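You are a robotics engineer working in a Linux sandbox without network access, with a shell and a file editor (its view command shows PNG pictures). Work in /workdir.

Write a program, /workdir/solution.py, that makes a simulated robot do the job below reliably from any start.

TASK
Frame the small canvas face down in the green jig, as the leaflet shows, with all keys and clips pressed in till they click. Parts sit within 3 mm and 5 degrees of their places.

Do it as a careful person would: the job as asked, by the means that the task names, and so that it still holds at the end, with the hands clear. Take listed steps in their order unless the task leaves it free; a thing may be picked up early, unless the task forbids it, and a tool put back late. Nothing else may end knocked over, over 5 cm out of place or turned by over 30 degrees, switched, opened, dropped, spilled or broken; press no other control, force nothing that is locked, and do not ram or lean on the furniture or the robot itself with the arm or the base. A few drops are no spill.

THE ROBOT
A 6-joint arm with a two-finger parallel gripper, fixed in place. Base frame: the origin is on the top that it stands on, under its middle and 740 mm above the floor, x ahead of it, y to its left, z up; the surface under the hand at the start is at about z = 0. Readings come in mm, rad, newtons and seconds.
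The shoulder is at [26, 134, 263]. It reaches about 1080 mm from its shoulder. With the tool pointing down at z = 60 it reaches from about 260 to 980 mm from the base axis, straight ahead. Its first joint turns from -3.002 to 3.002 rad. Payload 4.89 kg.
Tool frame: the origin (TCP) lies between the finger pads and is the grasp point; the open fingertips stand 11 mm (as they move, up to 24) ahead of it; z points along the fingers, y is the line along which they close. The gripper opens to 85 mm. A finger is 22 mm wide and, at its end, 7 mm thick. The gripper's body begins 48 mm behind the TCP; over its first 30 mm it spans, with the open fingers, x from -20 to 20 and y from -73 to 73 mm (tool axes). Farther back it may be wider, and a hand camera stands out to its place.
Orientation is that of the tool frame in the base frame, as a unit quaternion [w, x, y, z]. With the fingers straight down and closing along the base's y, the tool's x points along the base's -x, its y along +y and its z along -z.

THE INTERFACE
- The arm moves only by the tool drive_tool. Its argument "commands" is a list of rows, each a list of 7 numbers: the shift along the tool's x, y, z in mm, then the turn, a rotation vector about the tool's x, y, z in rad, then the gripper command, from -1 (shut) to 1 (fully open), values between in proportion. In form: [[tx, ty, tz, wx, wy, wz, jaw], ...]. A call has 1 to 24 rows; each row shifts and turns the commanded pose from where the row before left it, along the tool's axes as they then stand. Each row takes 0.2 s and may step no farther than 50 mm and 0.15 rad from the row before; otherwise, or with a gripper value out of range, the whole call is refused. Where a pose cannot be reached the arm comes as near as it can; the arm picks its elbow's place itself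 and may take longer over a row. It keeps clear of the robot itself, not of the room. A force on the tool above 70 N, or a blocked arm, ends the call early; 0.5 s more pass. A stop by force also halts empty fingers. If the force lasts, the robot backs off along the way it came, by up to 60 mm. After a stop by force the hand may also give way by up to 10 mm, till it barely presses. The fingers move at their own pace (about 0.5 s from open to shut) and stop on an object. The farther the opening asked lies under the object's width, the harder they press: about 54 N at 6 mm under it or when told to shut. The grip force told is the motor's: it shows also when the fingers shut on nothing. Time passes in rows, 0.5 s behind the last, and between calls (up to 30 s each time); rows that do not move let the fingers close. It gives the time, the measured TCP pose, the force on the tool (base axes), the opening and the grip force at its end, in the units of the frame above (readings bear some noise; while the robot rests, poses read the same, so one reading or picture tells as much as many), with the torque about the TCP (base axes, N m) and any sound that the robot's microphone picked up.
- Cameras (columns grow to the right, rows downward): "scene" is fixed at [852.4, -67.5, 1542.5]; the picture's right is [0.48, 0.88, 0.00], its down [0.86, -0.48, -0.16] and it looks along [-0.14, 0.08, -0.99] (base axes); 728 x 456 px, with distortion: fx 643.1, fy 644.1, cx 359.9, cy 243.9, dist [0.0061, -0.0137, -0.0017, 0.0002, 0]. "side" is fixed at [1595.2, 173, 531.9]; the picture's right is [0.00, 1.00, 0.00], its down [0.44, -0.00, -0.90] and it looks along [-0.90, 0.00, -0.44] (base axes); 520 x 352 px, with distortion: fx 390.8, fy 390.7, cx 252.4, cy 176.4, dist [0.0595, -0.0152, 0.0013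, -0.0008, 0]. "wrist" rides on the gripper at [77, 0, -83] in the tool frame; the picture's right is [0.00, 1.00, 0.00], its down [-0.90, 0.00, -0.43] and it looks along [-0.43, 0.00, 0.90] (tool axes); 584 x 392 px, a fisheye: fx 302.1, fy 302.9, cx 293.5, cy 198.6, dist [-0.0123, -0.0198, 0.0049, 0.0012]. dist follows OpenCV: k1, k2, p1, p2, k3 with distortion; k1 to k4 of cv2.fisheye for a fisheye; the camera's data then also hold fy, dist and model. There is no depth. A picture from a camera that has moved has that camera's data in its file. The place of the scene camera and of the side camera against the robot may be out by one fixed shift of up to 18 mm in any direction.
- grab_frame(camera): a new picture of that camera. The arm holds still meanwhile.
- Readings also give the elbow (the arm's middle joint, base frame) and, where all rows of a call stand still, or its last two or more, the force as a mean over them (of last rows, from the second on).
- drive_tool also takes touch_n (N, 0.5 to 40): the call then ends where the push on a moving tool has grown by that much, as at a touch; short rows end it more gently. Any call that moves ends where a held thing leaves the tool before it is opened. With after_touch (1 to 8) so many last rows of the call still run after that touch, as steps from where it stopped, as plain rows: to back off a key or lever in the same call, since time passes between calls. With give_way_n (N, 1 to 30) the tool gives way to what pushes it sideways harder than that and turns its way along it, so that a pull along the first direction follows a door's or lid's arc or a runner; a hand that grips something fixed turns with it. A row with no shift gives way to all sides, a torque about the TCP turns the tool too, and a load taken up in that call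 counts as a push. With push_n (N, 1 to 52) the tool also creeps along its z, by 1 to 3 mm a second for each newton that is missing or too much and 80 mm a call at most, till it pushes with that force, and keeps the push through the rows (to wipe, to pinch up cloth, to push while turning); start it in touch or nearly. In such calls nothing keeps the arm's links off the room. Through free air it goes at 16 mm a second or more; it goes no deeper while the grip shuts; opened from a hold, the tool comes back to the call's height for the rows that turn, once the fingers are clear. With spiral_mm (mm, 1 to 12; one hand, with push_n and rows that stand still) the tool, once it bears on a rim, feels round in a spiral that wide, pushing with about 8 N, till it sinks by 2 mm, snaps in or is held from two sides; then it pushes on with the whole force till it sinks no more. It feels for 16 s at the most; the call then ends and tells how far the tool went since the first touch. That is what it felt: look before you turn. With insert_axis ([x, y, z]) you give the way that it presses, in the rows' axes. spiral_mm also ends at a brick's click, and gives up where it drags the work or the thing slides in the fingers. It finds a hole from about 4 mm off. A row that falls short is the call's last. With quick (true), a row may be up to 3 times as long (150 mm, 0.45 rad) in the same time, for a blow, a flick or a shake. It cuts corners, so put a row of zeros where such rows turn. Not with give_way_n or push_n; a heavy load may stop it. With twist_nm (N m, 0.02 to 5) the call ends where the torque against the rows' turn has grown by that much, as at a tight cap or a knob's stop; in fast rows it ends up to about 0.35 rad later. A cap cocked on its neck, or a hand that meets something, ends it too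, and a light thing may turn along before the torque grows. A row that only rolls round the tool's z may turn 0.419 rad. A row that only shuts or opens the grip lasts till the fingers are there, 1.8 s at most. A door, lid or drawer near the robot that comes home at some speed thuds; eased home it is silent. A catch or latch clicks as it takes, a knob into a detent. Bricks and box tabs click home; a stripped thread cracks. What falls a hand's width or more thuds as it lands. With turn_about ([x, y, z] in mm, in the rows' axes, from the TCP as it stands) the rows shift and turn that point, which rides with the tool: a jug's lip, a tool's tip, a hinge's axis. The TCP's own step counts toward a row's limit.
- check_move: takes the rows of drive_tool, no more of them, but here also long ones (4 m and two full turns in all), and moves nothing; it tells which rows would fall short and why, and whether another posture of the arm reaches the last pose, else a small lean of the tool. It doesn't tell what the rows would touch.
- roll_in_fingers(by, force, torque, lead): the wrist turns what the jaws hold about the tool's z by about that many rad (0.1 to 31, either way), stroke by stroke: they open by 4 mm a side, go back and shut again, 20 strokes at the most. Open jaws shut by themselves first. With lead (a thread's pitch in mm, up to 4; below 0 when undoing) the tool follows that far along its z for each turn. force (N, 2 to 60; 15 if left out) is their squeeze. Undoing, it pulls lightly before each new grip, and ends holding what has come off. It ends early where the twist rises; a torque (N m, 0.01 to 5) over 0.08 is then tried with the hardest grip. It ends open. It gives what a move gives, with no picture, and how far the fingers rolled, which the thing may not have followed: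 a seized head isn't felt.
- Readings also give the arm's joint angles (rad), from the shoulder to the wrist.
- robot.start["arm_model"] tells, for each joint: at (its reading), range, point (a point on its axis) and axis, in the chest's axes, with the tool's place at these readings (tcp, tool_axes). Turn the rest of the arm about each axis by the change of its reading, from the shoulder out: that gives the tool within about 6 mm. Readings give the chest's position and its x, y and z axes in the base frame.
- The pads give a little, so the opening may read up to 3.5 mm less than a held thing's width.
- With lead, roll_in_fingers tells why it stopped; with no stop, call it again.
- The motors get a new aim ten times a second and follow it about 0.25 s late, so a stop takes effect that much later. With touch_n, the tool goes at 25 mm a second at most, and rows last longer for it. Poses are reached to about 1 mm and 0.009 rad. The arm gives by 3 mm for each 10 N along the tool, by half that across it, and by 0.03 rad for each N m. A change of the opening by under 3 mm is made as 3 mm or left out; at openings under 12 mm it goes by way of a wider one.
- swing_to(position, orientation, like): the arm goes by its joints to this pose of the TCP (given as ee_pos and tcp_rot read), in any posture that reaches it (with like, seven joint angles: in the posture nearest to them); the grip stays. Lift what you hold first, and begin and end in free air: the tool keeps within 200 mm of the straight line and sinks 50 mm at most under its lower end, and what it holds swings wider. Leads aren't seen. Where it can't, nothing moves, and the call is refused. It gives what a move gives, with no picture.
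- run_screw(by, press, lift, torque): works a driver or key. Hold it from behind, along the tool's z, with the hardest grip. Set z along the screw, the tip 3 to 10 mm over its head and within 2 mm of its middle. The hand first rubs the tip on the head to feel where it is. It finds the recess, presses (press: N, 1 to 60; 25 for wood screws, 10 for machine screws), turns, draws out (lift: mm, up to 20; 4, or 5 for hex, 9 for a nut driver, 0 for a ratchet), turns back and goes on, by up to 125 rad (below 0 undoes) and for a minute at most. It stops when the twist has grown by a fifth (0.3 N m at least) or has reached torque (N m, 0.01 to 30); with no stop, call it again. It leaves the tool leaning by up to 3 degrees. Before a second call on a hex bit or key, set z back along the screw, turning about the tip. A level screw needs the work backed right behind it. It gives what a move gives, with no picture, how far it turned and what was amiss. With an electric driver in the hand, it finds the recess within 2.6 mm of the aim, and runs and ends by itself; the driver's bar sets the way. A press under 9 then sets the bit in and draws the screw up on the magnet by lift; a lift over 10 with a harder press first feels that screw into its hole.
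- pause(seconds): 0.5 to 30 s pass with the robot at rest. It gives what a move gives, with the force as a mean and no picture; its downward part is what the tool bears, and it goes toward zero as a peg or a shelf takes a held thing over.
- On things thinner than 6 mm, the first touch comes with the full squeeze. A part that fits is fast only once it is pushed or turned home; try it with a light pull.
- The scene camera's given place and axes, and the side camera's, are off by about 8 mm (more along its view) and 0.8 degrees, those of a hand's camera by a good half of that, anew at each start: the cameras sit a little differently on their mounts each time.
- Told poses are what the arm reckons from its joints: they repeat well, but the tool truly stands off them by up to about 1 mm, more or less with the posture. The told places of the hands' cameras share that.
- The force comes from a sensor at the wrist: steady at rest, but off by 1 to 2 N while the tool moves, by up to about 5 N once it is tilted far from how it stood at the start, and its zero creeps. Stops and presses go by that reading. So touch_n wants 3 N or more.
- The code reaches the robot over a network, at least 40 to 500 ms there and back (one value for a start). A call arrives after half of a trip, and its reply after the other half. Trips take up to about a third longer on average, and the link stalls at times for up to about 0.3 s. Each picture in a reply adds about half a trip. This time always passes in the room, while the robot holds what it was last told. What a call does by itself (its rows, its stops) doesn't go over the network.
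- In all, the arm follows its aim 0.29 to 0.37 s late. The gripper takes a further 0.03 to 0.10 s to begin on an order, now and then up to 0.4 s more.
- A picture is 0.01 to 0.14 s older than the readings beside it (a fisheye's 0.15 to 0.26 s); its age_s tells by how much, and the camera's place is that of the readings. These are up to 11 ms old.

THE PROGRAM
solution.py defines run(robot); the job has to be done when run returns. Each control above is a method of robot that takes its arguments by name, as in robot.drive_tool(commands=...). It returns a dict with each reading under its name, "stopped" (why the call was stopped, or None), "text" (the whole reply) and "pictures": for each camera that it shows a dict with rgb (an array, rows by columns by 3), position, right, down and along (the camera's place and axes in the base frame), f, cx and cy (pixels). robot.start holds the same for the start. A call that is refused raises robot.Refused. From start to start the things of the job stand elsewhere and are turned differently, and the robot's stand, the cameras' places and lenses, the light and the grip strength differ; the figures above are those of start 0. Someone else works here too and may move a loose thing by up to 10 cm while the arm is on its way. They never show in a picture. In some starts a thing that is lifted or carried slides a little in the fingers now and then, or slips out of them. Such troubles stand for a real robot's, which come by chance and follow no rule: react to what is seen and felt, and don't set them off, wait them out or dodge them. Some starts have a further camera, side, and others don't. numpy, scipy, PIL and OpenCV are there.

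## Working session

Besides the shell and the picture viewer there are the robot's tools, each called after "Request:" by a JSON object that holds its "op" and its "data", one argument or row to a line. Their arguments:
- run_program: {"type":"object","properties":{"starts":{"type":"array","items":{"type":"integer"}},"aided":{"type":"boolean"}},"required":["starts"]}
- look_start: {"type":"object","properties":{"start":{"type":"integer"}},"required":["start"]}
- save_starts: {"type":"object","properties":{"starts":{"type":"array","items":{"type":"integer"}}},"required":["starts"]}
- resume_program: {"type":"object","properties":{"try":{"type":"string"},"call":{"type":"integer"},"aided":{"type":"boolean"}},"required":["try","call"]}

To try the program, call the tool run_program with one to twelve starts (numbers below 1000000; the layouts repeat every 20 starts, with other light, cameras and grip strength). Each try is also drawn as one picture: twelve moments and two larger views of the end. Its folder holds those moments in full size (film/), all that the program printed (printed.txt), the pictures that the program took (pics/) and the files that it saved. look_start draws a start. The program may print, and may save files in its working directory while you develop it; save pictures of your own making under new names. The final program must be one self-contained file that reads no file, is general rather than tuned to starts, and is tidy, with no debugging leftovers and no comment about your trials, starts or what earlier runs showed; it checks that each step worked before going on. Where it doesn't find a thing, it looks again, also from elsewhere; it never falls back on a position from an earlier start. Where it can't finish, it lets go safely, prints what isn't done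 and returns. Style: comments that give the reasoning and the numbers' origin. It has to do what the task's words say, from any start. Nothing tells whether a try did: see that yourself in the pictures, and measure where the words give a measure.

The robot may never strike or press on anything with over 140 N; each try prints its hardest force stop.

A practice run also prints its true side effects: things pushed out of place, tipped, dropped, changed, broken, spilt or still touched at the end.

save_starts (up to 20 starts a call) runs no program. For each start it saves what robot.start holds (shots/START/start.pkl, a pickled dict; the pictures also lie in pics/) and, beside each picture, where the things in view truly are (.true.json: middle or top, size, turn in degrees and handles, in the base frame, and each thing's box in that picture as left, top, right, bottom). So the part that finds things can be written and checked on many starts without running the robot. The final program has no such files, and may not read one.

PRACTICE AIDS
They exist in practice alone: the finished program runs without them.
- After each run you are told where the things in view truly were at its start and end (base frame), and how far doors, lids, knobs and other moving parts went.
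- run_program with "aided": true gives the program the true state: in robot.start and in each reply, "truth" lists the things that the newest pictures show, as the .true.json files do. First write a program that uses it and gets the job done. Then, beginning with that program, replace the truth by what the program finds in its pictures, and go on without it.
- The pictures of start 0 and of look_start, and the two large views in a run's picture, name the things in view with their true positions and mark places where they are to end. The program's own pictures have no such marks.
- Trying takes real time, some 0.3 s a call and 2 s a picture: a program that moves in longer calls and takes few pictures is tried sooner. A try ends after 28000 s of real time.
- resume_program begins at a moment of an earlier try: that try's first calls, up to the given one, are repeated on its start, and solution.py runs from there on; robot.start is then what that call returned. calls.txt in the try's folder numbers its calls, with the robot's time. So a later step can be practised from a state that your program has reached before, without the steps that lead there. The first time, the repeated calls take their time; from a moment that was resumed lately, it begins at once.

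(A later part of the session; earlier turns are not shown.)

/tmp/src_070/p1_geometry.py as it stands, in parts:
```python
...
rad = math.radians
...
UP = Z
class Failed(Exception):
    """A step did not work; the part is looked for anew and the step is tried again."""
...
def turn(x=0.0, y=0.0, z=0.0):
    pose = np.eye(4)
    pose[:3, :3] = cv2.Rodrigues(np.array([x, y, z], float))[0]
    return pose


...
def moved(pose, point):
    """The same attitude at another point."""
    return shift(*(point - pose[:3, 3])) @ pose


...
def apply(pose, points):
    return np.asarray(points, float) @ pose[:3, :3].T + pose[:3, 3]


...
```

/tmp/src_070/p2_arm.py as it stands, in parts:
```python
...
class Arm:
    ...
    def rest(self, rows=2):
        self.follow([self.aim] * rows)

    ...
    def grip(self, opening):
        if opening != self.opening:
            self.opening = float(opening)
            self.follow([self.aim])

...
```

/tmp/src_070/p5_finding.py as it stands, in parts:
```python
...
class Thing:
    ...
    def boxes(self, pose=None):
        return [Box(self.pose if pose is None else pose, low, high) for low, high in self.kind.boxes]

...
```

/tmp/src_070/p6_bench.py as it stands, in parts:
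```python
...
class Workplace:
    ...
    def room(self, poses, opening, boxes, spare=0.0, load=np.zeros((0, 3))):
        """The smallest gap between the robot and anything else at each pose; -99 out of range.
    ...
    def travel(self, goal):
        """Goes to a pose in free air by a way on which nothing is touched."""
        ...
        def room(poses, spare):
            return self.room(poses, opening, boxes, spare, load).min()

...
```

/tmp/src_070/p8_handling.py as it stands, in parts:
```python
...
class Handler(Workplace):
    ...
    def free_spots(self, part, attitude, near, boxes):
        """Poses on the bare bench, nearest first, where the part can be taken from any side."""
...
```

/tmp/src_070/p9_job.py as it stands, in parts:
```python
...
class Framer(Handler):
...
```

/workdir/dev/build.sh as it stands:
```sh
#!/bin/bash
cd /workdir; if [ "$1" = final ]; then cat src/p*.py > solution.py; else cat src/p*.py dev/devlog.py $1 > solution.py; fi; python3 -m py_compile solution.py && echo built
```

```bash
cd /workdir; for s in 79 82 84 103 136; do echo == $s; grep -n "foot \|left the tool" runs/070_start$s/trace.txt | cut -c1-150; done; grep -c -i "click" runs/070_start*/trace.txt
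```

```text
== 79
60: 262    399 p37   stands_on_foot <key [369. 332.   8.] m0.99 f0>
74: 297    451 p40   stands_on_foot <key [136. 200.   8.] m0.99 f0>
89: 345    520 p43   stands_on_foot <key [ 269. -112.    8.] m0.99 f0>
103: 389    580 p46   stands_on_foot <key [203.  40.   8.] m0.99 f0>
== 82
71: 316    531 p38   stands_on_foot <key [ 271. -146.    8.] m0.99 f0>
84: 355    585 p41   stands_on_foot <key [ 34. 182.   8.] m0.99 f0>
100: 398    648 p44   stands_on_foot <key [243.  45.   8.] m0.99 f0>
116: 445    719 p47   stands_on_foot <key [266. 272.   8.] m0.99 f0>
219: 765   1248 p78      >  stopped in row 3: the held thing left the tool; the commanded pose is now t [649.4 197.5  56.9] [ 0.9  2.  -1.2]
== 84
66: 294    492 p38   stands_on_foot <key [219. 141.   8.] m1.00 f0>
79: 340    557 p41   stands_on_foot <key [263. 395.   8.] m1.00 f0>
86: 368    597 p43   stands_on_foot <key [340. 360.   8.] m0.99 f0>
99: 411    660 p46   stands_on_foot <key [431.  87.   8.] m1.00 f0>
105: 435    708 p49   stands_on_foot <key [513. 103.   8.] m1.00 f0>
118: 486    809 p54   stands_on_foot <key [431.  87.   8.] m0.99 f0.5>
132: 533    881 p57   stands_on_foot <key [513. 103.   8.] m1.00 f0.5>
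139: 564    923 p59   stands_on_foot <key [260. 100.   8.] m0.99 f0.5>
== 103
62: 288    411 p37   stands_on_foot <key [176. 192.   8.] m0.99 f0>
75: 328    462 p40   stands_on_foot <key [206.  35.   8.] m0.99 f0>
88: 373    516 p43   stands_on_foot <key [ 65. 165.   8.] m0.99 f0>
95: 402    559 p45   stands_on_foot <key [200. 196.   8.] m0.99 f0>
108: 447    613 p48   stands_on_foot <key [539. 152.   8.] m0.98 f0>
121: 497    708 p53   stands_on_foot <key [540. 153.   8.] m0.99 f0.5>
129: 529    751 p55   stands_on_foot <key [341. 100.   8.] m0.99 f0.5>
135: 543    767 p56     >  stopped in row 5: the held thing left the tool; the commanded pose is now t [722.1 416.4  66.8] [ 0.7 -0.9 -0.1]
136: 543    767 p56  PRINT trying again: stopped in row 5: the held thing left the tool; the commanded pose is now the measured one
140: 553    779 p58   stands_on_foot <key [342. 101.   8.] m0.99 f0>
141: 562    796 p60    foot True [1, 1] [0. 0. 1.]
171: 663    921 p69     >  stopped in row 5: the held thing left the tool; the commanded pose is now t [640.3 378.2  72.1] [ 2.   0.2 -0.5]
172: 663    921 p69  PRINT trying again: stopped in row 5: the held thing left the tool; the commanded pose is now the measured one
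== 136
78: 318    452 p41   stands_on_foot <key [219.  64.   8.] m1.00 f0>
95: 361    506 p44   stands_on_foot <key [ 53. 215.   8.] m1.00 f0>
109: 406    561 p47   stands_on_foot <key [491. 238.   8.] m0.99 f0>
122: 456    639 p52   stands_on_foot <key [491. 238.   8.] m0.99 f0.5>
136: 495    694 p55   stands_on_foot <key [535. 217.   8.] m0.99 f0>
143: 526    729 p57   stands_on_foot <key [439. 261.   8.] m0.99 f0>
runs/070_start103/trace.txt:0
runs/070_start136/trace.txt:0
runs/070_start79/trace.txt:0
runs/070_start82/trace.txt:0
runs/070_start84/trace.txt:0
```

View /workdir/runs/070_start103/film.png

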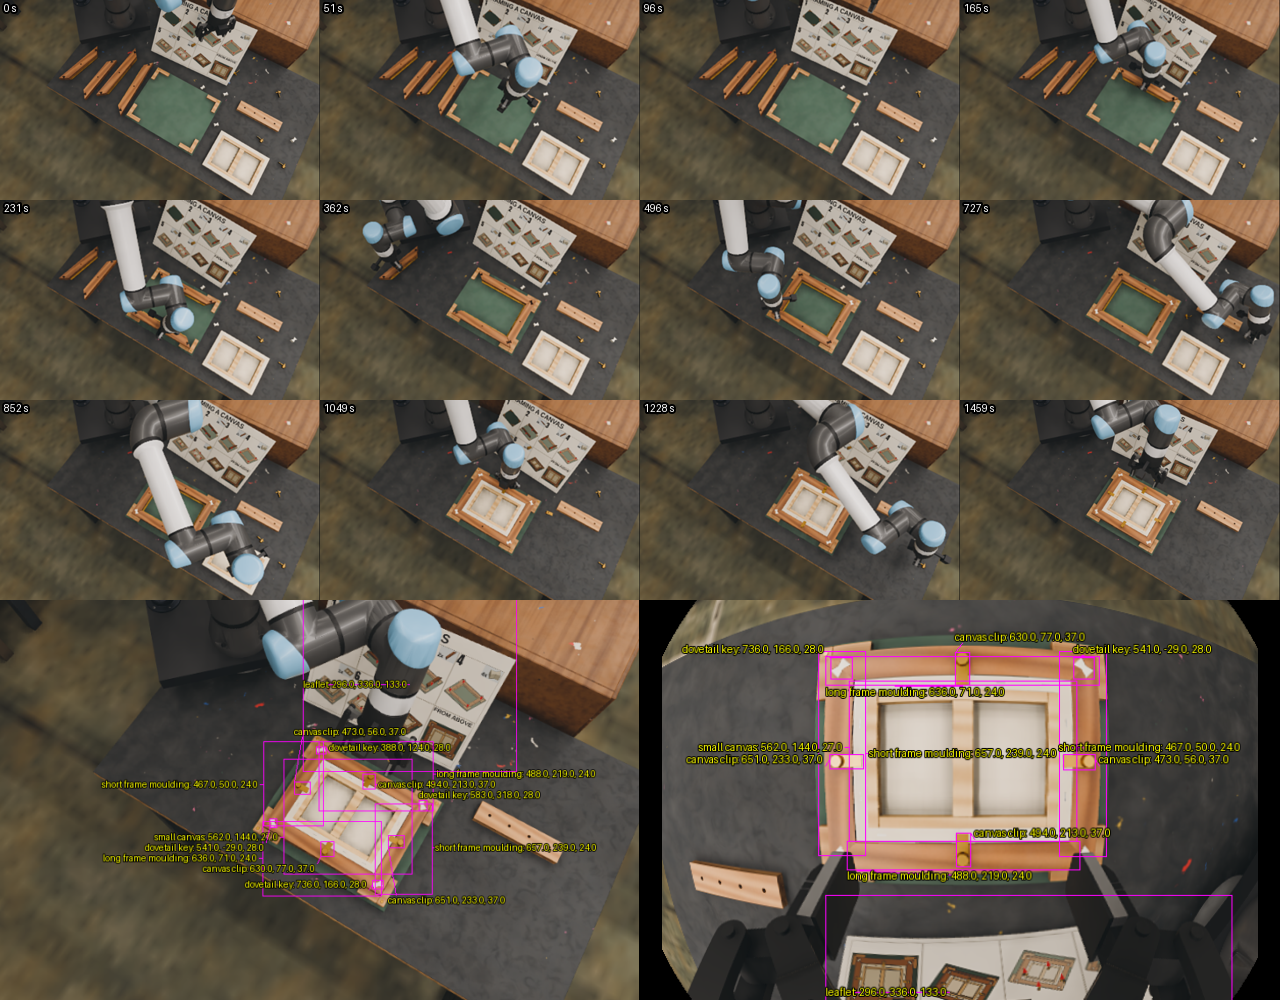

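```bash
cd /workdir; sed -n 196,240p runs/070_start82/trace.txt | cut -c1-170; cat src/p2* | sed -n 110,230p
```

```text
 716   1124 p70    fit fit_freely 0.85 [-0.3  6.4  5.6 21.9 -0.7 -0.3]
 716   1124 p70    fit fit_freely 0.85 [  1.5  -3.4  -1.6 -22.1   2.7  28.7]
 716   1124 p70   make_way <clip [515. 220.   7.] m0.88 f0> <seat clip [136.  -0.]>
 716   1124 p70    shift_leaflet   <clip [515. 220.   7.] m0.88 f0.5>
 721   1137 p71      fit find_leaflet 0.96 [ 3.   0.4  3.7  0.2  0.7 -0.4]
 721   1137 p71  PRINT trying again: there is no better place for the leaflet
 721   1137 p71  recover there 
 721   1137 p71  fill <seat clip [136.  -0.]>
 725   1156 p72   make_way <clip [515. 220.   7.] m0.94 f0.5> <seat clip [136.  -0.]>
 725   1156 p72    shift_leaflet   <clip [515. 220.   7.] m0.94 f1.0>
 729   1163 p73      fit find_leaflet 0.86 [ 0.3  1.7  0.7  0.2  0.4 -0.6]
 729   1163 p73  PRINT trying again: there is no better place for the leaflet
 729   1163 p73  recover there 
 729   1163 p73  fill <seat clip [136.  -0.]>
 741   1197 p76   take <clip [319. 343.   7.] m0.94 f0> <g o26 w0.77>
 746   1208 p77     fit take 0.88 [-0.9  0.   1.2  0.   1.6 -0. ]
 746   1208 p77     fit take 0.86 [ 0.6  0.  -0.8  0.  -0.4  0. ]
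 746   1208 p77    close_on <clip [319. 343.   7.] m0.94 f0> <g o26 w0.77>
 752   1218 p77     =  [322.9 352.2   7. ]/-117.1 F [-0.14  0.11  0.6 ] M [-0.04 -0.02  0.03] w 13.7
 757   1226 p78    fit stand_clip 1.00 [ 0.9 -1.3  0.   0.   0.   0. ]
 757   1226 p78   sink [136.2   0.8  37. ]/150.0 13.0 1.5  
 763   1235 p78      >  stopped in row 7: the force on the tool changed by as much as was asked; th [653.7 191.7  64.9] [ 0.8  1.6 -0.6]
 764   1237 p78      >  stopped in row 7: the force on the tool changed by as much as was asked; th [653.  191.3  64.3] [-0.6  2.4 -2.2]
 765   1248 p78      >  stopped in row 3: the held thing left the tool; the commanded pose is now t [649.4 197.5  56.9] [ 0.9  2.  -1.2]
 765   1248 p78    = True [137.8   7.5  37.2]/150.3 F [0.56 2.13 3.1 ] M [-0.27  0.12 -0.25] w 0.0
 771   1255 p79    tab -134.5 [-0.76 -1.21] []
 771   1255 p79   press <seat clip [136.  -0.]> 
 785   1275 p79      > snap  [659.5 170.6  70.7] [-10.8  -1.7  34.5]
 786   1277 p79    = -1.299  F [ 0.2 -0.1  0.3] M [ 0.01  0.04 -0.04] w 0.0
 786   1277 p79  fill <seat clip [-136.   -0.]>
 802   1297 p83    fit size_up 0.86 [-0.   0.  -0.  -0.   0.2 -0. ]
 802   1297 p83    fit fit_freely 0.88 [-0.1  1.3 -1.  -9.9  0.9  0.1]
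 802   1297 p83    fit fit_freely 0.88 [-0.1  1.3 -1.  -9.9  0.9  0.1]
 802   1297 p83    fit fit_freely 0.88 [-0.1  1.3 -1.  -9.9  0.9  0.1]
 802   1297 p83    fit fit_freely 0.88 [-0.1  1.3 -1.  -9.9  0.9  0.1]
 802   1297 p83    fit fit_freely 0.87 [  0.5   2.4  -2.  -18.4   1.5 -24.1]
 802   1297 p83    fit fit_freely 0.88 [  1.7   7.3   5.3  16.8   3.4 -14.4]
 802   1297 p83    fit fit_freely 0.88 [-0.3  7.6  6.2 18.4  0.3 -1.4]
 802   1297 p83    fit fit_freely 0.88 [  2.6   6.5   2.7   5.6   5.9 -25.9]
 802   1297 p83    fit fit_freely 0.87 [ -0.6  -1.2  -2.9 -30.9   0.1 -14.3]
 802   1297 p83    fit fit_freely 0.76 [-4.   0.   0.1 -0.9  0.6  2.5]
 802   1297 p83    fit fit_freely 0.84 [-3.6  6.7  3.6 11.9 -0.1 11.2]
 802   1297 p83    fit fit_freely 0.87 [  1.5  -3.9  -1.5 -22.6   2.4  22.7]
 802   1297 p83   make_way <clip [515. 220.   7.] m0.94 f1.0> <seat clip [-136.   -0.]>
 802   1297 p83    shift_leaflet   <clip [515. 220.   7.] m0.94 f1.5>
    """Points on both fingers: 22 mm wide, 7 thick at the end and 13 from 5 mm behind it."""
    tip = finger_reach(opening)
    section = [(0, 0), (7, 0), (13, 6), (0, 10), (13, 16), (0, 24), (14, 28), (0, 37), (18, 40)]
    return np.array([(x, side * (opening / 2 + out), tip - back) for side in (-1, 1)
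                     for x in (-11, -4, 4, 11) for out, back in section])


def hand_balls(opening):
    """Fingers, collar, linkage, body and camera as balls [centre, radius] in the tool frame."""
    knuckle = 38 + 0.2 * opening
    balls = [(0, side * y, z, r) for side in (-1, 1) for y, z, r in
             ((opening / 2 + 12, finger_reach(opening) - 50, 15), (knuckle, -55, 20), (knuckle - 5, -80, 20))]
    balls += [(0, 0, -65, 24), (0, 0, -100, 38), (0, 0, -130, 40), (-36, 0, -130, 18),
              (45, 0, -110, 25), (82, 0, -98, 30)]
    points = np.vstack([finger_points(opening), circle(0, 0, 54, -82, 16), circle(0, 0, 54, -115, 16)])
    return np.vstack([np.c_[points, np.zeros(len(points))], balls])


class Arm:
    """Drives the tool through absolute poses. Rows are steps from the last commanded pose,
    so that pose is kept track of in `aim`."""

    def __init__(self, robot):
        self.robot = robot
        self.clicks = self.pops = 0
        self.read(robot.start)
        self.aim = self.pose
        self.opening = min(self.width, 85.0)

    def read(self, reply):
        w, x, y, z = reply["tcp_rot"]
        self.pose = shift(*reply["ee_pos"])
        self.pose[:3, :3] = Rotation.from_quat([x, y, z, w]).as_matrix()
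        self.force = np.array(reply.get("mean force", reply["wrist_force"]), float)
        self.moment = np.array(reply["moment"], float)
        self.width = reply["gripper_width"]
        self.clicks += any(word in str(reply.get("heard")) for word in ("snap", "click"))
        self.pops += "pop" in str(reply.get("heard"))
        self.stopped = reply["stopped"] or ""

    def rows(self, poses):
        steps = inv(np.concatenate([self.aim[None], poses[:-1]])) @ poses
        turns = Rotation.from_matrix(steps[:, :3, :3]).as_rotvec()
        return np.c_[steps[:, :3, 3], turns, np.full(len(poses), self.opening / 42.5 - 1)].tolist()

    def drive(self, poses, **guard):
        try:
            self.read(self.robot.drive_tool(commands=self.rows(np.asarray(poses)), **guard))
        except self.robot.Refused as refusal:
            raise Failed(f"a move was refused: {refusal}") from None

    def follow(self, poses, **guard):
        """Drives through the poses. True if a touch that was asked for ended the move."""
        for chunk in np.array_split(np.asarray(poses), math.ceil(len(poses) / 24)):
            self.drive(chunk, **guard)
            self.aim = chunk[-1]
            if "as much as was asked" in self.stopped:
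                # A touch leaves the attitude as it was commanded on the way.
                nearest = chunk[norm(chunk[:, :3, 3] - self.pose[:3, 3], axis=1).argmin()]
                self.aim = moved(nearest, self.pose[:3, 3])
                return True
            # Beyond the arm's give, a miss means that a row fell short.
            short = (distance(self.aim, self.pose) > 8 + GIVE * norm(self.force)
                     or norm(turn_between(self.aim, self.pose)) > 0.06)
            if self.stopped or short:
                self.aim = self.pose
                raise Failed(self.stopped.split(".")[0] or "the arm fell short")
        return False

    def move(self, pose, step=45.0, angle=0.13, **guard):
        return self.follow(line(self.aim, pose, step, angle), **guard)

    def nudge(self, offset, step=45.0, **guard):
        return self.move(shift(*offset) @ self.aim, step, **guard)

    def rest(self, rows=2):
        self.follow([self.aim] * rows)

    def rezero(self):
        """In free air the readings show where the commanded pose is, to the joints' play."""
        if distance(self.aim, self.pose) > 1.2:
            self.aim = moved(self.aim, self.pose[:3, 3])
        if norm(turn_between(self.aim, self.pose)) > 0.01:
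            self.aim = moved(self.pose, self.aim[:3, 3])

    def settle(self, pose, tolerance=0.3, step=10.0):
        """Closes the loop on the readings: a single move only gets within about 1 mm."""
        for gain in (1.0, 0.8, 0.8, 0.8, 0.8):
            miss, twist = pose[:3, 3] - self.pose[:3, 3], turn_between(self.pose, pose)
            if norm(miss) < tolerance and norm(twist) < 0.005:
                return
            self.move(moved(turn(*gain * twist) @ self.aim, self.aim[:3, 3] + gain * miss), step, 0.06)

    def grip(self, opening):
        if opening != self.opening:
            self.opening = float(opening)
            self.follow([self.aim])

    def push(self, force, spiral=None):
        """Presses straight down with a force; with a spiral it feels round for a hole first."""
        feel = {"spiral_mm": spiral} if spiral else {}
        self.drive([self.aim] * 3, push_n=force, insert_axis=(-self.aim[2, :3]).tolist(), **feel)
        # After a plain push the command lies deeper than the tool by the arm's give.
        deeper = moved(self.aim, self.pose[:3, 3] - GIVE * self.force[2] * UP)
        self.aim = self.pose if self.stopped or spiral else deeper

    def lift_off(self, height):
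        """Straight up from a push. A stretched arm gives half as much again as is told, so only
        the readings in free air show where the command has come to."""
        self.drive(line(self.aim, raised(self.aim, height + 1.5 * GIVE * max(self.force[2], 0)), 8.0))
        self.aim = self.pose

    def can_follow(self, poses):
        """Asks the robot whether its own body is in the way."""
        few = np.asarray(poses)[np.unique(np.linspace(0, len(poses) - 1, 24).round().astype(int))]
        try:
            return "short" not in self.robot.check_move(commands=self.rows(few))["text"]
        except self.robot.Refused:
            return False
```

```bash
cd /workdir; cat > /tmp/x6.py <<'EOF'


_set_key = Framer.set_key; _dropped = set(); _rng = np.random.default_rng(5)
def set_key(self, goal):
    tag = tuple(goal[:2, 3].round())
    if tag in _dropped: return _set_key(self, goal)
    _dropped.add(tag)
    spots = self.free_spots(self.held, np.eye(4), apply(self.jig, (_rng.uniform(-450, 350), _rng.uniform(-80, 200), 0)), self.boxes())
    for _ in range(60):
        tip = turn(z=_rng.uniform(0, 6.3)) @ turn(x=rad(_rng.uniform(50, 100))) @ turn(z=_rng.uniform(0, 6.3))
        pose = moved(tip, spots[0][:3, 3] + _rng.uniform(45, 75) * UP)
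        if self.room([pose @ self.grasp], 60, self.boxes(), 6)[0] > 0:
            try: self.travel(pose @ self.grasp); break
            except Failed: continue
    self.arm.grip(40); self.arm.rest(3)
    raise Failed("test drop: the held thing left the tool")
Framer.set_key = set_key
_all = all_seats
def all_seats(): return _all()[:8]
EOF
dev/build.sh /tmp/x6.py
```

```text
built
```

Request:
{"op": "run_program", "data": {
  "starts": [3,6,9,12,50,79]
}}

```text
start 3: the program ran to its end; ended at 2574 s after 1470 calls; force stops 0; side effects: none; picture: runs/071_start3/film.png
truly, at the start (base frame, mm): long frame moulding middle [409.0, -15.0, 12.0], turned 137.0 degrees; short frame moulding middle [318.0, -176.0, 12.0], turned 132.0 degrees; long frame moulding middle [323.0, -67.0, 12.0], turned -49.0 degrees; short frame moulding middle [231.0, -244.0, 12.0], turned -58.0 degrees; small canvas middle [865.0, 347.0, 9.0], turned 44.0 degrees; dovetail key middle [492.0, 309.0, 8.0], turned 71.0 degrees; canvas clip middle [455.0, 497.0, 7.0], turned 23.0 degrees; dovetail key middle [551.0, 406.0, 8.0], turned -131.0 degrees; canvas clip middle [796.0, 489.0, 7.0], turned -42.0 degrees; dovetail key middle [684.0, 315.0, 8.0], turned 42.0 degrees; canvas clip middle [612.0, 654.0, 7.0], turned 99.0 degrees; dovetail key middle [837.0, 634.0, 8.0], turned -113.0 degrees; canvas clip middle [927.0, 541.0, 7.0], turned -34.0 degrees; leaflet middle [297.0, 334.0, 133.0], turned 48.0 degrees; proof sheet middle [0.0, 707.0, 160.0], its own corners [[179.0, 738.0, 160.0], [31.0, 886.0, 160.0], [-179.0, 676.0, 160.0], [-31.0, 528.0, 160.0]], 100% lying open
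truly, at the end (base frame, mm): long frame moulding middle [488.0, 219.0, 24.0], turned -135.0 degrees; short frame moulding middle [657.0, 240.0, 24.0], turned 135.0 degrees; long frame moulding middle [636.0, 71.0, 24.0], turned 45.0 degrees; short frame moulding middle [467.0, 50.0, 24.0], turned -45.0 degrees; small canvas middle [865.0, 347.0, 9.0], turned 44.0 degrees; dovetail key middle [541.0, -29.0, 28.0], turned 134.0 degrees; canvas clip middle [617.0, 569.0, 7.0], turned 159.0 degrees; dovetail key middle [388.0, 124.0, 28.0], turned -135.0 degrees; canvas clip middle [796.0, 489.0, 7.0], turned -42.0 degrees; dovetail key middle [583.0, 319.0, 28.0], turned -45.0 degrees; canvas clip middle [612.0, 654.0, 7.0], turned 99.0 degrees; dovetail key middle [736.0, 166.0, 28.0], turned 45.0 degrees; canvas clip middle [927.0, 541.0, 7.0], turned -34.0 degrees; leaflet middle [294.0, 335.0, 133.0], turned 48.0 degrees
[c299 p40] trying again: test drop: the held thing left the tool
[c382 p50] trying again: the fingers met something beside a key
[c470 p61] trying again: test drop: the held thing left the tool
[c649 p80] trying again: the fingers met something beside a key
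[c733 p90] trying again: test drop: the held thing left the tool
[c816 p101] trying again: the fingers met something beside a key
[c848 p106] trying again: the fingers met something beside a key
[c878 p111] trying again: the fingers met something beside a key
[c910 p116] trying again: the fingers met something beside a key
[c938 p121] trying again: the fingers met something beside a key
[c970 p126] trying again: the fingers met something beside a key
[c998 p131] trying again: the fingers met something beside a key
[c1029 p136] trying again: the fingers met something beside a key
[c1061 p141] trying again: the fingers met something beside a key
[c1093 p146] trying again: the fingers met something beside a key
[c1124 p151] trying again: the fingers met something beside a key
[c1154 p156] trying again: the fingers met something beside a key
[c1182 p161] trying again: the fingers met something beside a key
[c1213 p166] trying again: the fingers met something beside a key
[c1245 p171] trying again: the fingers met something beside a key
[c1271 p176] trying again: the fingers met something beside a key
[c1303 p181] trying again: the fingers met something beside a key
[c1343 p186] trying again: test drop: the held thing left the tool
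[c1470 p200] the canvas is framed
[c1470 p200] robot 2573 s, real 2448 s, cpu 257 s

start 6: the program ran to its end; ended at 2059 s after 1245 calls; force stops 0; side effects: none; picture: runs/071_start6/film.png
truly, at the start (base frame, mm): long frame moulding middle [292.0, 162.0, 12.0], turned -178.0 degrees; short frame moulding middle [379.0, 12.0, 12.0], turned -179.0 degrees; long frame moulding middle [339.0, 84.0, 12.0], turned -4.0 degrees; short frame moulding middle [389.0, -88.0, 12.0], turned 17.0 degrees; small canvas middle [430.0, 815.0, 9.0], turned -66.0 degrees; dovetail key middle [512.0, 633.0, 8.0], turned -28.0 degrees; canvas clip middle [434.0, 635.0, 7.0], turned -68.0 degrees; dovetail key middle [331.0, 621.0, 8.0], turned 121.0 degrees; canvas clip middle [237.0, 875.0, 7.0], turned -157.0 degrees; dovetail key middle [20.0, 736.0, 8.0], turned 114.0 degrees; canvas clip middle [141.0, 499.0, 7.0], turned 57.0 degrees; dovetail key middle [241.0, 665.0, 8.0], turned -160.0 degrees; canvas clip middle [267.0, 721.0, 7.0], turned -75.0 degrees
truly, at the end (base frame, mm): long frame moulding middle [240.0, 400.0, 24.0], turned -90.0 degrees; short frame moulding middle [345.0, 534.0, 24.0], turned 180.0 degrees; long frame moulding middle [449.0, 399.0, 24.0], turned 90.0 degrees; short frame moulding middle [344.0, 265.0, 24.0], turned 0.0 degrees; small canvas middle [430.0, 815.0, 9.0], turned -66.0 degrees; dovetail key middle [237.0, 538.0, 28.0], turned 0.0 degrees; canvas clip middle [434.0, 635.0, 7.0], turned -68.0 degrees; dovetail key middle [452.0, 262.0, 28.0], turned 0.0 degrees; canvas clip middle [237.0, 875.0, 7.0], turned -157.0 degrees; dovetail key middle [265.0, 640.0, 7.0], turned -83.0 degrees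; canvas clip middle [141.0, 499.0, 7.0], turned 57.0 degrees; dovetail key middle [453.0, 537.0, 28.0], turned -90.0 degrees; canvas clip middle [267.0, 721.0, 7.0], turned -75.0 degrees; leaflet middle [-24.0, 400.0, 133.0], turned 90.0 degrees
[c124 p23] trying again: a long moulding was not where it had been
[c133 p25] trying again: a long moulding was not where it had been
[c289 p39] trying again: test drop: the held thing left the tool
[c393 p50] trying again: test drop: the held thing left the tool
[c592 p70] trying again: test drop: the held thing left the tool
[c651 p78] trying again: a key was not where it had been
[c770 p91] trying again: a key was not where it had been
[c791 p95] trying again: a key was not where it had been
[c812 p99] trying again: a key was not where it had been
[c837 p104] trying again: a key was not where it had been
[c862 p109] trying again: a key was not where it had been
[c887 p114] trying again: a key was not where it had been
[c912 p119] trying again: a key was not where it had been
[c937 p124] trying again: a key was not where it had been
[c962 p129] trying again: a key was not where it had been
[c987 p134] trying again: a key was not where it had been
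[c1012 p139] trying again: a key was not where it had been
[c1037 p144] trying again: a key was not where it had been
[c1062 p149] trying again: a key was not where it had been
[c1087 p154] trying again: a key was not where it had been
[c1112 p159] trying again: a key was not where it had been
[c1138 p164] trying again: a key was not where it had been
[c1164 p169] trying again: a key was not where it had been
[c1190 p174] trying again: a key was not where it had been
[c1215 p179] trying again: a key was not where it had been
[c1240 p184] trying again: a key was not where it had been
[c1240 p184] giving up: a key was not where it had been
[c1245 p185] not done: key
[c1245 p185] robot 2058 s, real 2013 s, cpu 240 s

start 9: the program ran to its end; ended at 1550 s after 1068 calls; force stops 0; side effects: none; picture: runs/071_start9/film.png
truly, at the start (base frame, mm): long frame moulding middle [323.0, 272.0, 12.0], turned -10.0 degrees; short frame moulding middle [352.0, 109.0, 12.0], turned 180.0 degrees; long frame moulding middle [377.0, 184.0, 12.0], turned 2.0 degrees; short frame moulding middle [393.0, 43.0, 12.0], turned 4.0 degrees; small canvas middle [465.0, 872.0, 9.0], turned -89.0 degrees; dovetail key middle [291.0, 965.0, 8.0], turned 119.0 degrees; canvas clip middle [176.0, 461.0, 7.0], turned 30.0 degrees; dovetail key middle [234.0, 748.0, 8.0], turned 12.0 degrees; canvas clip middle [-17.0, 777.0, 7.0], turned 113.0 degrees; dovetail key middle [290.0, 804.0, 8.0], turned 73.0 degrees; canvas clip middle [71.0, 694.0, 7.0], turned 67.0 degrees; dovetail key middle [277.0, 900.0, 8.0], turned -75.0 degrees; canvas clip middle [98.0, 755.0, 7.0], turned -10.0 degrees; leaflet middle [8.0, 430.0, 133.0], turned 97.0 degrees
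truly, at the end (base frame, mm): long frame moulding middle [449.0, 500.0, 24.0], turned 90.0 degrees; short frame moulding middle [345.0, 635.0, 24.0], turned -180.0 degrees; long frame moulding middle [240.0, 500.0, 24.0], turned -90.0 degrees; short frame moulding middle [345.0, 365.0, 24.0], turned 0.0 degrees; small canvas middle [465.0, 872.0, 9.0], turned -89.0 degrees; dovetail key middle [237.0, 362.0, 28.0], turned -91.0 degrees; canvas clip middle [245.0, 761.0, 7.0], turned 30.0 degrees; dovetail key middle [453.0, 362.0, 28.0], turned 0.0 degrees; canvas clip middle [-17.0, 777.0, 7.0], turned 113.0 degrees; dovetail key middle [237.0, 638.0, 28.0], turned -179.0 degrees; canvas clip middle [71.0, 694.0, 7.0], turned 67.0 degrees; dovetail key middle [453.0, 638.0, 28.0], turned 90.0 degrees; canvas clip middle [98.0, 755.0, 7.0], turned -10.0 degrees; leaflet middle [5.0, 429.0, 133.0], turned 96.0 degrees
[c273 p35] trying again: test drop: the held thing left the tool
[c472 p58] trying again: test drop: the held thing left the tool
[c763 p87] trying again: test drop: the held thing left the tool
[c988 p112] trying again: test drop: the held thing left the tool
[c1068 p122] the canvas is framed
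[c1068 p122] robot 1550 s, real 1585 s, cpu 154 s

start 12: the program ran to its end; ended at 1127 s after 823 calls; force stops 0; side effects: none; picture: runs/071_start12/film.png
truly, at the start (base frame, mm): long frame moulding middle [350.0, 160.0, 12.0], turned 179.0 degrees; short frame moulding middle [391.0, 12.0, 12.0], turned -179.0 degrees; long frame moulding middle [321.0, 94.0, 12.0], turned 2.0 degrees; short frame moulding middle [418.0, -68.0, 12.0], turned -1.0 degrees; small canvas middle [426.0, 749.0, 9.0], turned 90.0 degrees; dovetail key middle [275.0, 779.0, 8.0], turned -113.0 degrees; canvas clip middle [127.0, 443.0, 7.0], turned 154.0 degrees; dovetail key middle [267.0, 670.0, 8.0], turned -61.0 degrees; canvas clip middle [58.0, 892.0, 7.0], turned 76.0 degrees; dovetail key middle [93.0, 716.0, 8.0], turned 96.0 degrees; canvas clip middle [267.0, 586.0, 9.0], turned 70.0 degrees; dovetail key middle [121.0, 561.0, 8.0], turned -150.0 degrees; canvas clip middle [27.0, 685.0, 7.0], turned 128.0 degrees; leaflet middle [-14.0, 410.0, 133.0], turned 91.0 degrees; clip holder middle [170.0, 760.0, 8.0], turned 90.0 degrees
truly, at the end (base frame, mm): long frame moulding middle [240.0, 401.0, 24.0], turned -90.0 degrees; short frame moulding middle [345.0, 265.0, 24.0], turned 0.0 degrees; long frame moulding middle [450.0, 400.0, 24.0], turned 90.0 degrees; short frame moulding middle [345.0, 535.0, 24.0], turned 180.0 degrees; small canvas middle [426.0, 749.0, 9.0], turned 90.0 degrees; dovetail key middle [453.0, 262.0, 28.0], turned -180.0 degrees; canvas clip middle [127.0, 443.0, 7.0], turned 154.0 degrees; dovetail key middle [453.0, 538.0, 28.0], turned -90.0 degrees; canvas clip middle [58.0, 892.0, 7.0], turned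 76.0 degrees; dovetail key middle [237.0, 538.0, 28.0], turned 0.0 degrees; canvas clip middle [267.0, 586.0, 9.0], turned 70.0 degrees; dovetail key middle [237.0, 263.0, 28.0], turned -90.0 degrees; canvas clip middle [27.0, 685.0, 7.0], turned 128.0 degrees; leaflet middle [-14.0, 410.0, 133.0], turned 91.0 degrees
[c176 p30] trying again: a short moulding was not where it had been
[c299 p40] trying again: test drop: the held thing left the tool
[c402 p51] trying again: test drop: the held thing left the tool
[c548 p66] trying again: test drop: the held thing left the tool
[c585 p70] trying again: stopped in row 1: the held thing left the tool; the commanded pose is now the measured one
[c714 p83] trying again: test drop: the held thing left the tool
[c823 p96] the canvas is framed
[c823 p96] robot 1127 s, real 1153 s, cpu 110 s

start 50: the program ran to its end; ended at 1337 s after 797 calls; force stops 1, the hardest at 70 N; side effects: none; picture: runs/071_start50/film.png
truly, at the start (base frame, mm): long frame moulding middle [369.0, 240.0, 12.0], turned 51.0 degrees; short frame moulding middle [289.0, -138.0, 12.0], turned 133.0 degrees; long frame moulding middle [310.0, -18.0, 12.0], turned -57.0 degrees; short frame moulding middle [249.0, -217.0, 12.0], turned -41.0 degrees; small canvas middle [870.0, 380.0, 9.0], turned -132.0 degrees; dovetail key middle [774.0, 237.0, 8.0], turned -179.0 degrees; canvas clip middle [861.0, 606.0, 7.0], turned -4.0 degrees; dovetail key middle [502.0, 388.0, 8.0], turned -122.0 degrees; canvas clip middle [705.0, 640.0, 7.0], turned -41.0 degrees; dovetail key middle [759.0, 499.0, 8.0], turned 124.0 degrees; canvas clip middle [675.0, 396.0, 7.0], turned -92.0 degrees; dovetail key middle [550.0,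 493.0, 8.0], turned -57.0 degrees; canvas clip middle [734.0, 440.0, 7.0], turned -138.0 degrees; leaflet middle [280.0, 373.0, 133.0], turned 44.0 degrees; clip holder middle [693.0, 523.0, 8.0], turned 45.0 degrees
truly, at the end (base frame, mm): long frame moulding middle [489.0, 219.0, 24.0], turned -135.0 degrees; short frame moulding middle [468.0, 50.0, 24.0], turned -45.0 degrees; long frame moulding middle [637.0, 71.0, 24.0], turned 45.0 degrees; short frame moulding middle [658.0, 240.0, 24.0], turned 135.0 degrees; small canvas middle [870.0, 380.0, 9.0], turned -132.0 degrees; dovetail key middle [389.0, 124.0, 28.0], turned 45.0 degrees; canvas clip middle [861.0, 606.0, 7.0], turned -4.0 degrees; dovetail key middle [584.0, 319.0, 28.0], turned 134.0 degrees; canvas clip middle [705.0, 640.0, 7.0], turned -41.0 degrees; dovetail key middle [541.0, -29.0, 28.0], turned -46.0 degrees; canvas clip middle [675.0, 396.0, 7.0], turned -92.0 degrees; dovetail key middle [737.0, 166.0, 28.0], turned 45.0 degrees; canvas clip middle [734.0, 440.0, 7.0], turned -138.0 degrees; leaflet middle [280.0, 373.0, 133.0], turned 44.0 degrees
[c267 p35] trying again: test drop: the held thing left the tool
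[c399 p48] trying again: test drop: the held thing left the tool
[c568 p65] trying again: test drop: the held thing left the tool
[c733 p81] trying again: test drop: the held thing left the tool
[c797 p88] the canvas is framed
[c797 p88] robot 1337 s, real 1323 s, cpu 123 s

start 79: the program ran to its end; ended at 1293 s after 839 calls; force stops 0; side effects: none; picture: runs/071_start79/film.png
truly, at the start (base frame, mm): long frame moulding middle [439.0, -44.0, 12.0], turned 138.0 degrees; short frame moulding middle [263.0, -116.0, 12.0], turned 135.0 degrees; long frame moulding middle [339.0, -94.0, 12.0], turned -47.0 degrees; short frame moulding middle [237.0, -251.0, 12.0], turned -31.0 degrees; small canvas middle [934.0, 397.0, 9.0], turned 59.0 degrees; dovetail key middle [517.0, 382.0, 8.0], turned -85.0 degrees; canvas clip middle [514.0, 565.0, 7.0], turned 9.0 degrees; dovetail key middle [677.0, 317.0, 8.0], turned -49.0 degrees; canvas clip middle [713.0, 379.0, 7.0], turned -111.0 degrees; dovetail key middle [588.0, 640.0, 8.0], turned 0.0 degrees; canvas clip middle [652.0, 638.0, 7.0], turned -43.0 degrees; dovetail key middle [832.0, 256.0, 8.0], turned -43.0 degrees; canvas clip middle [795.0, 225.0, 7.0], turned 11.0 degrees; leaflet middle [301.0, 406.0, 133.0], turned 45.0 degrees; clip holder middle [693.0, 523.0, 8.0], turned 45.0 degrees
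truly, at the end (base frame, mm): long frame moulding middle [488.0, 219.0, 24.0], turned -135.0 degrees; short frame moulding middle [467.0, 50.0, 24.0], turned -45.0 degrees; long frame moulding middle [636.0, 71.0, 24.0], turned 45.0 degrees; short frame moulding middle [657.0, 240.0, 24.0], turned 135.0 degrees; small canvas middle [922.0, 457.0, 9.0], turned 59.0 degrees; dovetail key middle [583.0, 320.0, 28.0], turned 135.0 degrees; canvas clip middle [514.0, 565.0, 7.0], turned 9.0 degrees; dovetail key middle [541.0, -30.0, 28.0], turned -45.0 degrees; canvas clip middle [713.0, 379.0, 7.0], turned -111.0 degrees; dovetail key middle [388.0, 124.0, 28.0], turned -135.0 degrees; canvas clip middle [652.0, 638.0, 7.0], turned -43.0 degrees; dovetail key middle [735.0, 166.0, 28.0], turned 43.0 degrees; canvas clip middle [795.0, 225.0, 7.0], turned 11.0 degrees; leaflet middle [301.0, 406.0, 133.0], turned 45.0 degrees
[c290 p38] trying again: test drop: the held thing left the tool
[c388 p49] trying again: test drop: the held thing left the tool
[c529 p63] trying again: test drop: the held thing left the tool
[c745 p88] trying again: test drop: the held thing left the tool
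[c839 p98] the canvas is framed
[c839 p98] robot 1292 s, real 1282 s, cpu 103 s
```

```bash
cd /workdir; grep -v "fit fit_freely" runs/071_start3/trace.txt | awk '$1>=730 && $1<=940' | cut -c1-170 | head -70; echo; grep -v "fit fit_freely" runs/071_start6/trace.txt | awk '$1>=590 && $1<=840' | cut -c1-170 | head -70
```

```text
 733   1272 p90  PRINT trying again: test drop: the held thing left the tool
 733   1272 p90  recover test d
 734   1273 p90   search_near 
 739   1280 p91  fill <seat key [ 138. -108.]>
 743   1286 p92   stands_on_foot <key [ -7. 208.   8.] m0.99 f0>
 753   1307 p94    foot True [1, 1] [0. 0. 1.]
 753   1307 p94   take <key [ -7. 208.   8.] m0.99 f0> <g o32 w0.95>
 758   1314 p95     fit take 0.99 [-0.2  0.4  0.   0.   0.  -0.1]
 758   1314 p95     fit take 0.98 [ 0.1 -0.2  0.   0.   0.   0.1]
 758   1314 p95    close_on <key [ -8. 208.   8.] m0.99 f0> <g o32 w0.95>
 763   1322 p95     =  [ -7.7 207.6   8. ]/36.8 F [0.43 0.64 0.77] M [-0.08  0.12  0.01] w 20.1
 767   1328 p96    fit set_key 1.00 [-0.1 -0.5  0.   0.   0.   0. ]
 767   1328 p96   sink [ 137.9 -108.2   37. ]/45.0 14.0 0.5  
 773   1337 p96    = True [ 137.3 -108.4   38.2]/45.2 F [0.1 0.4 0.8] M [0.02 0.03 0.03] w 20.1
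 775   1340 p96   press <seat key [ 138. -108.]> 
 787   1357 p96      > snap  [735.3 166.8  59.7] [-5.8 -0.5 18.9]
 788   1358 p96    = -0.299  F [0.1 0.4 0.1] M [-0.02  0.01  0.  ] w 0.0
 788   1358 p96  fill <seat key [-138.  108.]>
 796   1371 p98    fit size_up 0.96 [ 0.3  0.2  0.   0.   0.  -0.3]
 796   1371 p98   stands_on_foot <key [241. 166.   8.] m0.99 f2>
 807   1399 p100   foot True [1, 1] [0. 0. 1.]
 807   1399 p100  take <key [241. 166.   8.] m0.99 f2> <g o32 w0.57>
 813   1407 p101    fit take 0.98 [0.3 0.2 0.  0.  0.  0.3]
 813   1407 p101    fit take 0.97 [-0.4 -0.3  0.   0.   0.  -0.1]
 813   1407 p101   close_on <key [241. 166.   8.] m0.99 f2> <g o32 w0.57>
 815   1411 p101      >  stopped in row 6: the force on the tool changed by as much as was asked; th [613.9 428.4  38.9] [-0.1  0.3  1.9]
 816   1412 p101 PRINT trying again: the fingers met something beside a key
 816   1412 p101 recover the fi
 816   1412 p101 fill <seat key [-138.  108.]>
 824   1426 p103   fit size_up 0.96 [-0.3 -0.2  0.   0.   0.  -0.5]
 824   1426 p103  stands_on_foot <key [241. 166.   8.] m0.99 f3>
 835   1457 p105   foot True [1, 1] [0. 0. 1.]
 835   1457 p105  take <key [241. 166.   8.] m0.99 f3> <g o32 w0.57>
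 841   1465 p106    fit take 0.99 [0.3 0.2 0.  0.  0.  0.4]
 841   1465 p106    fit take 0.99 [-0.  -0.   0.   0.   0.  -0.1]
 841   1465 p106   close_on <key [241. 166.   8.] m0.99 f3> <g o32 w0.57>
 847   1473 p106      >  stopped in row 6: the force on the tool changed by as much as was asked; th [613.5 427.9  39.1] [0.7 0.2 1.2]
 848   1475 p106 PRINT trying again: the fingers met something beside a key
 848   1475 p106 recover the fi
 848   1475 p106 fill <seat key [-138.  108.]>
 856   1487 p108   fit size_up 0.98 [ 0.2 -0.   0.   0.   0.  -0.2]
 856   1487 p108  stands_on_foot <key [241. 166.   8.] m0.99 f4>
 866   1510 p110   foot True [1, 1] [0. 0. 1.]
 866   1510 p110  take <key [241. 166.   8.] m0.99 f4> <g o32 w0.58>
 872   1518 p111    fit take 0.99 [-0.2  0.3  0.   0.   0.   0.2]
 872   1518 p111    fit take 0.99 [-0.  -0.1  0.   0.   0.  -0.2]
 872   1518 p111   close_on <key [241. 166.   8.] m0.99 f4> <g o32 w0.58>
 877   1525 p111      >  stopped in row 6: the force on the tool changed by as much as was asked; th [613.4 428.6  39.2] [0.3 0.3 1.5]
 878   1526 p111 PRINT trying again: the fingers met something beside a key
 878   1526 p111 recover the fi
 878   1526 p111 fill <seat key [-138.  108.]>
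 886   1538 p113   fit size_up 0.97 [-0.2  0.1  0.   0.   0.  -0.6]
 886   1538 p113  stands_on_foot <key [241. 165.   8.] m0.99 f5>
 897   1567 p115   foot True [1, 1] [0. 0. 1.]
 897   1567 p115  take <key [241. 165.   8.] m0.99 f5> <g o32 w0.60>
 903   1575 p116    fit take 0.98 [ 0.3 -0.4  0.   0.   0.   0.8]
 903   1575 p116    fit take 0.99 [-0.1  0.1  0.   0.   0.  -0.5]
 903   1575 p116   close_on <key [241. 166.   8.] m0.99 f5> <g o32 w0.60>
 909   1584 p116      >  stopped in row 6: the force on the tool changed by as much as was asked; th [613.  428.6  39.2] [0.8 0.6 0.9]
 910   1585 p116 PRINT trying again: the fingers met something beside a key
 910   1585 p116 recover the fi
 910   1585 p116 fill <seat key [-138.  108.]>
 919   1601 p118   fit size_up 0.97 [-0.1 -0.4  0.   0.   0.  -0.7]
 919   1601 p118  stands_on_foot <key [241. 166.   8.] m0.99 f6>
 929   1621 p120   foot True [1, 1] [0. 0. 1.]
 929   1621 p120  take <key [241. 166.   8.] m0.99 f6> <g o32 w0.55>
 935   1629 p121    fit take 0.98 [0.4 1.  0.  0.  0.  0.5]
 935   1629 p121    fit take 0.98 [-0.2 -0.3  0.   0.   0.  -0.1]
 935   1629 p121   close_on <key [241. 166.   8.] m0.99 f6> <g o32 w0.55>
 937   1633 p121      >  stopped in row 6: the force on the tool changed by as much as was asked; th [613.2 428.3  39.3] [0.1 0.2 1. ]

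 592    910 p70  PRINT trying again: test drop: the held thing left the tool
 592    910 p70  recover test d
 593    911 p70   search_near 
 598    916 p71  fill <seat key [ 138. -108.]>
 602    922 p72   stands_on_foot <key [-24. 232.   8.] m0.97 f0>
 606    928 p73    foot False [-2] [-0.  0. -1.]
 606    928 p73   take <key [-24. 232.   8.] m0.97 f0> <g o32 w0.54>
 612    938 p74     fit take 0.93 [-0.5  0.6  0.   0.  -0.   1.8]
 612    938 p74     fit take 0.94 [ 0.3 -0.4  0.  -0.   0.  -1.3]
 612    938 p74    close_on <key [-24. 232.   8.] m0.97 f0> <g o32 w0.54>
 620    948 p74     =  [-24.  232.2   8. ]/86.5 F [ 1.25 -1.    0.93] M [ 0.17  0.06 -0.12] w 20.0
 620    948 p74   set_down [160.  220.    7.2]/87.2
 634    970 p75   stands_on_foot <key [239.  81.   7.] m0.98 f0>
 644    989 p77    foot False [-1, -2] [-0.  1. -0.]
 644    989 p77   take <key [239.  81.   7.] m0.98 f0> <g o32 w0.68>
 651   1001 p78     fit take 0.00 [ 0.  0.  0. -0. -0. -0.]
 651   1001 p78     fit take 0.98 [ 0.   0.   0.   0.   0.3 -0. ]
 651   1001 p78  PRINT trying again: a key was not where it had been
 651   1001 p78  recover a key 
 651   1001 p78  fill <seat key [ 138. -108.]>
 655   1007 p79   stands_on_foot <key [160. 221.   7.] m0.98 f0>
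 665   1026 p81    foot False [-1, -2] [-0.  1. -0.]
 665   1026 p81   take <key [160. 221.   7.] m0.98 f0> <g o32 w0.54>
 671   1035 p82     fit take 0.98 [-0.2  0.   0.6  0.   0.1 -0. ]
 671   1035 p82     fit take 0.97 [ 0.1  0.  -0.4 -0.   0.2 -0. ]
 671   1035 p82    close_on <key [160. 221.   7.] m0.98 f0> <g o32 w0.54>
 683   1050 p82     =  [160.2 221.3   7.2]/86.8 F [ 1.4  -0.3   0.92] M [ 0.11  0.06 -0.12] w 20.0
 683   1050 p82   set_down [160. 220.   8.]/86.7
 697   1072 p83   stands_on_foot <key [160. 221.   8.] m0.99 f0>
 707   1090 p85    foot True [1, 1] [0. 0. 1.]
 707   1090 p85   take <key [160. 221.   8.] m0.99 f0> <g o27 w0.83>
 714   1104 p86     fit take 0.91 [-0.2 -0.1  0.   0.   0.  -0.6]
 714   1104 p86     fit take 0.95 [0.2 0.1 0.  0.  0.  0.2]
 714   1104 p86    close_on <key [160. 221.   8.] m0.99 f0> <g o27 w0.83>
 726   1119 p86     =  [160.  220.8   8. ]/-94.3 F [ 0.87 -1.19 -0.38] M [0.24 0.1  0.01] w 14.0
 731   1131 p87    fit set_key 0.61 [ 0.3 -0.4  0.   0.   0.   0.1]
 731   1131 p87   sink [ 137.9 -107.7   37. ]/45.1 14.0 0.5  
 737   1139 p87      >  stopped in row 9: the force on the tool changed by as much as was asked; th [452.7 537.   68.5] [ 0.7 -0.9  0. ]
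 738   1142 p87      >  stopped in row 9: the force on the tool changed by as much as was asked; th [452.8 537.1  68.5] [ 0.5 -0.8  0.1]
 739   1145 p87      >  stopped in row 3: it sank and bears again, or is held from two sides; the c [452.4 537.2  60. ] [ 1.  -1.  -0.4]
 739   1145 p87    = True [ 137.9 -107.4   35.5]/45.2 F [-0.31 -2.13  6.09] M [0.2  0.13 0.01] w 14.0
 741   1148 p87   press <seat key [ 138. -108.]> 
 748   1157 p87      > snap  [453.1 537.1  59.6] [-1.3 -4.1 11.4]
 749   1159 p87    = -0.399  F [ 0.9 -1.8 -1.3] M [ 0.31  0.12 -0.01] w 0.0
 749   1159 p87  fill <seat key [-138.  108.]>
 753   1163 p88   stands_on_foot <key [240.  80.   7.] m0.98 f0.3>
 763   1183 p90    foot False [-1, -2] [-0.  1. -0.]
 763   1183 p90   take <key [240.  80.   7.] m0.98 f0.3> <g o32 w0.68>
 770   1196 p91     fit take 0.00 [ 0.  0.  0. -0. -0.  0.]
 770   1196 p91     fit take 0.98 [ 0.   0.  -0.   0.  -0.1  0. ]
 770   1196 p91  PRINT trying again: a key was not where it had been
 770   1196 p91  recover a key 
 770   1196 p91  fill <seat key [-138.  108.]>
 774   1201 p92   stands_on_foot <key [240.  81.   7.] m0.98 f0.6>
 784   1219 p94    foot False [-1, -2] [-0.  1. -0.]
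 784   1219 p94   take <key [240.  81.   7.] m0.98 f0.6> <g o32 w0.68>
 791   1232 p95     fit take 0.00 [ 0.  0.  0.  0.  0. -0.]
 791   1232 p95     fit take 0.98 [ 0.   0.  -0.   0.   0.2 -0. ]
 791   1232 p95  PRINT trying again: a key was not where it had been
 791   1232 p95  recover a key 
 791   1232 p95  fill <seat key [-138.  108.]>
 795   1237 p96   stands_on_foot <key [240.  80.   7.] m0.98 f0.8999999999999999>
 805   1254 p98    foot False [-1, -2] [-0.  1. -0.]
 805   1254 p98   take <key [240.  80.   7.] m0.98 f0.8999999999999999> <g o32 w0.68>
 812   1267 p99     fit take 0.00 [ 0.  0. -0. -0. -0. -0.]
 812   1267 p99     fit take 0.98 [-0.   0.  -0.  -0.  -0.1  0. ]
 812   1267 p99  PRINT trying again: a key was not where it had been
 812   1267 p99  recover a key 
 812   1267 p99  fill <seat key [-138.  108.]>
 820   1279 p101   fit size_up 0.96 [ 0.2  0.  -0.1 -0.   0.2  0. ]
```

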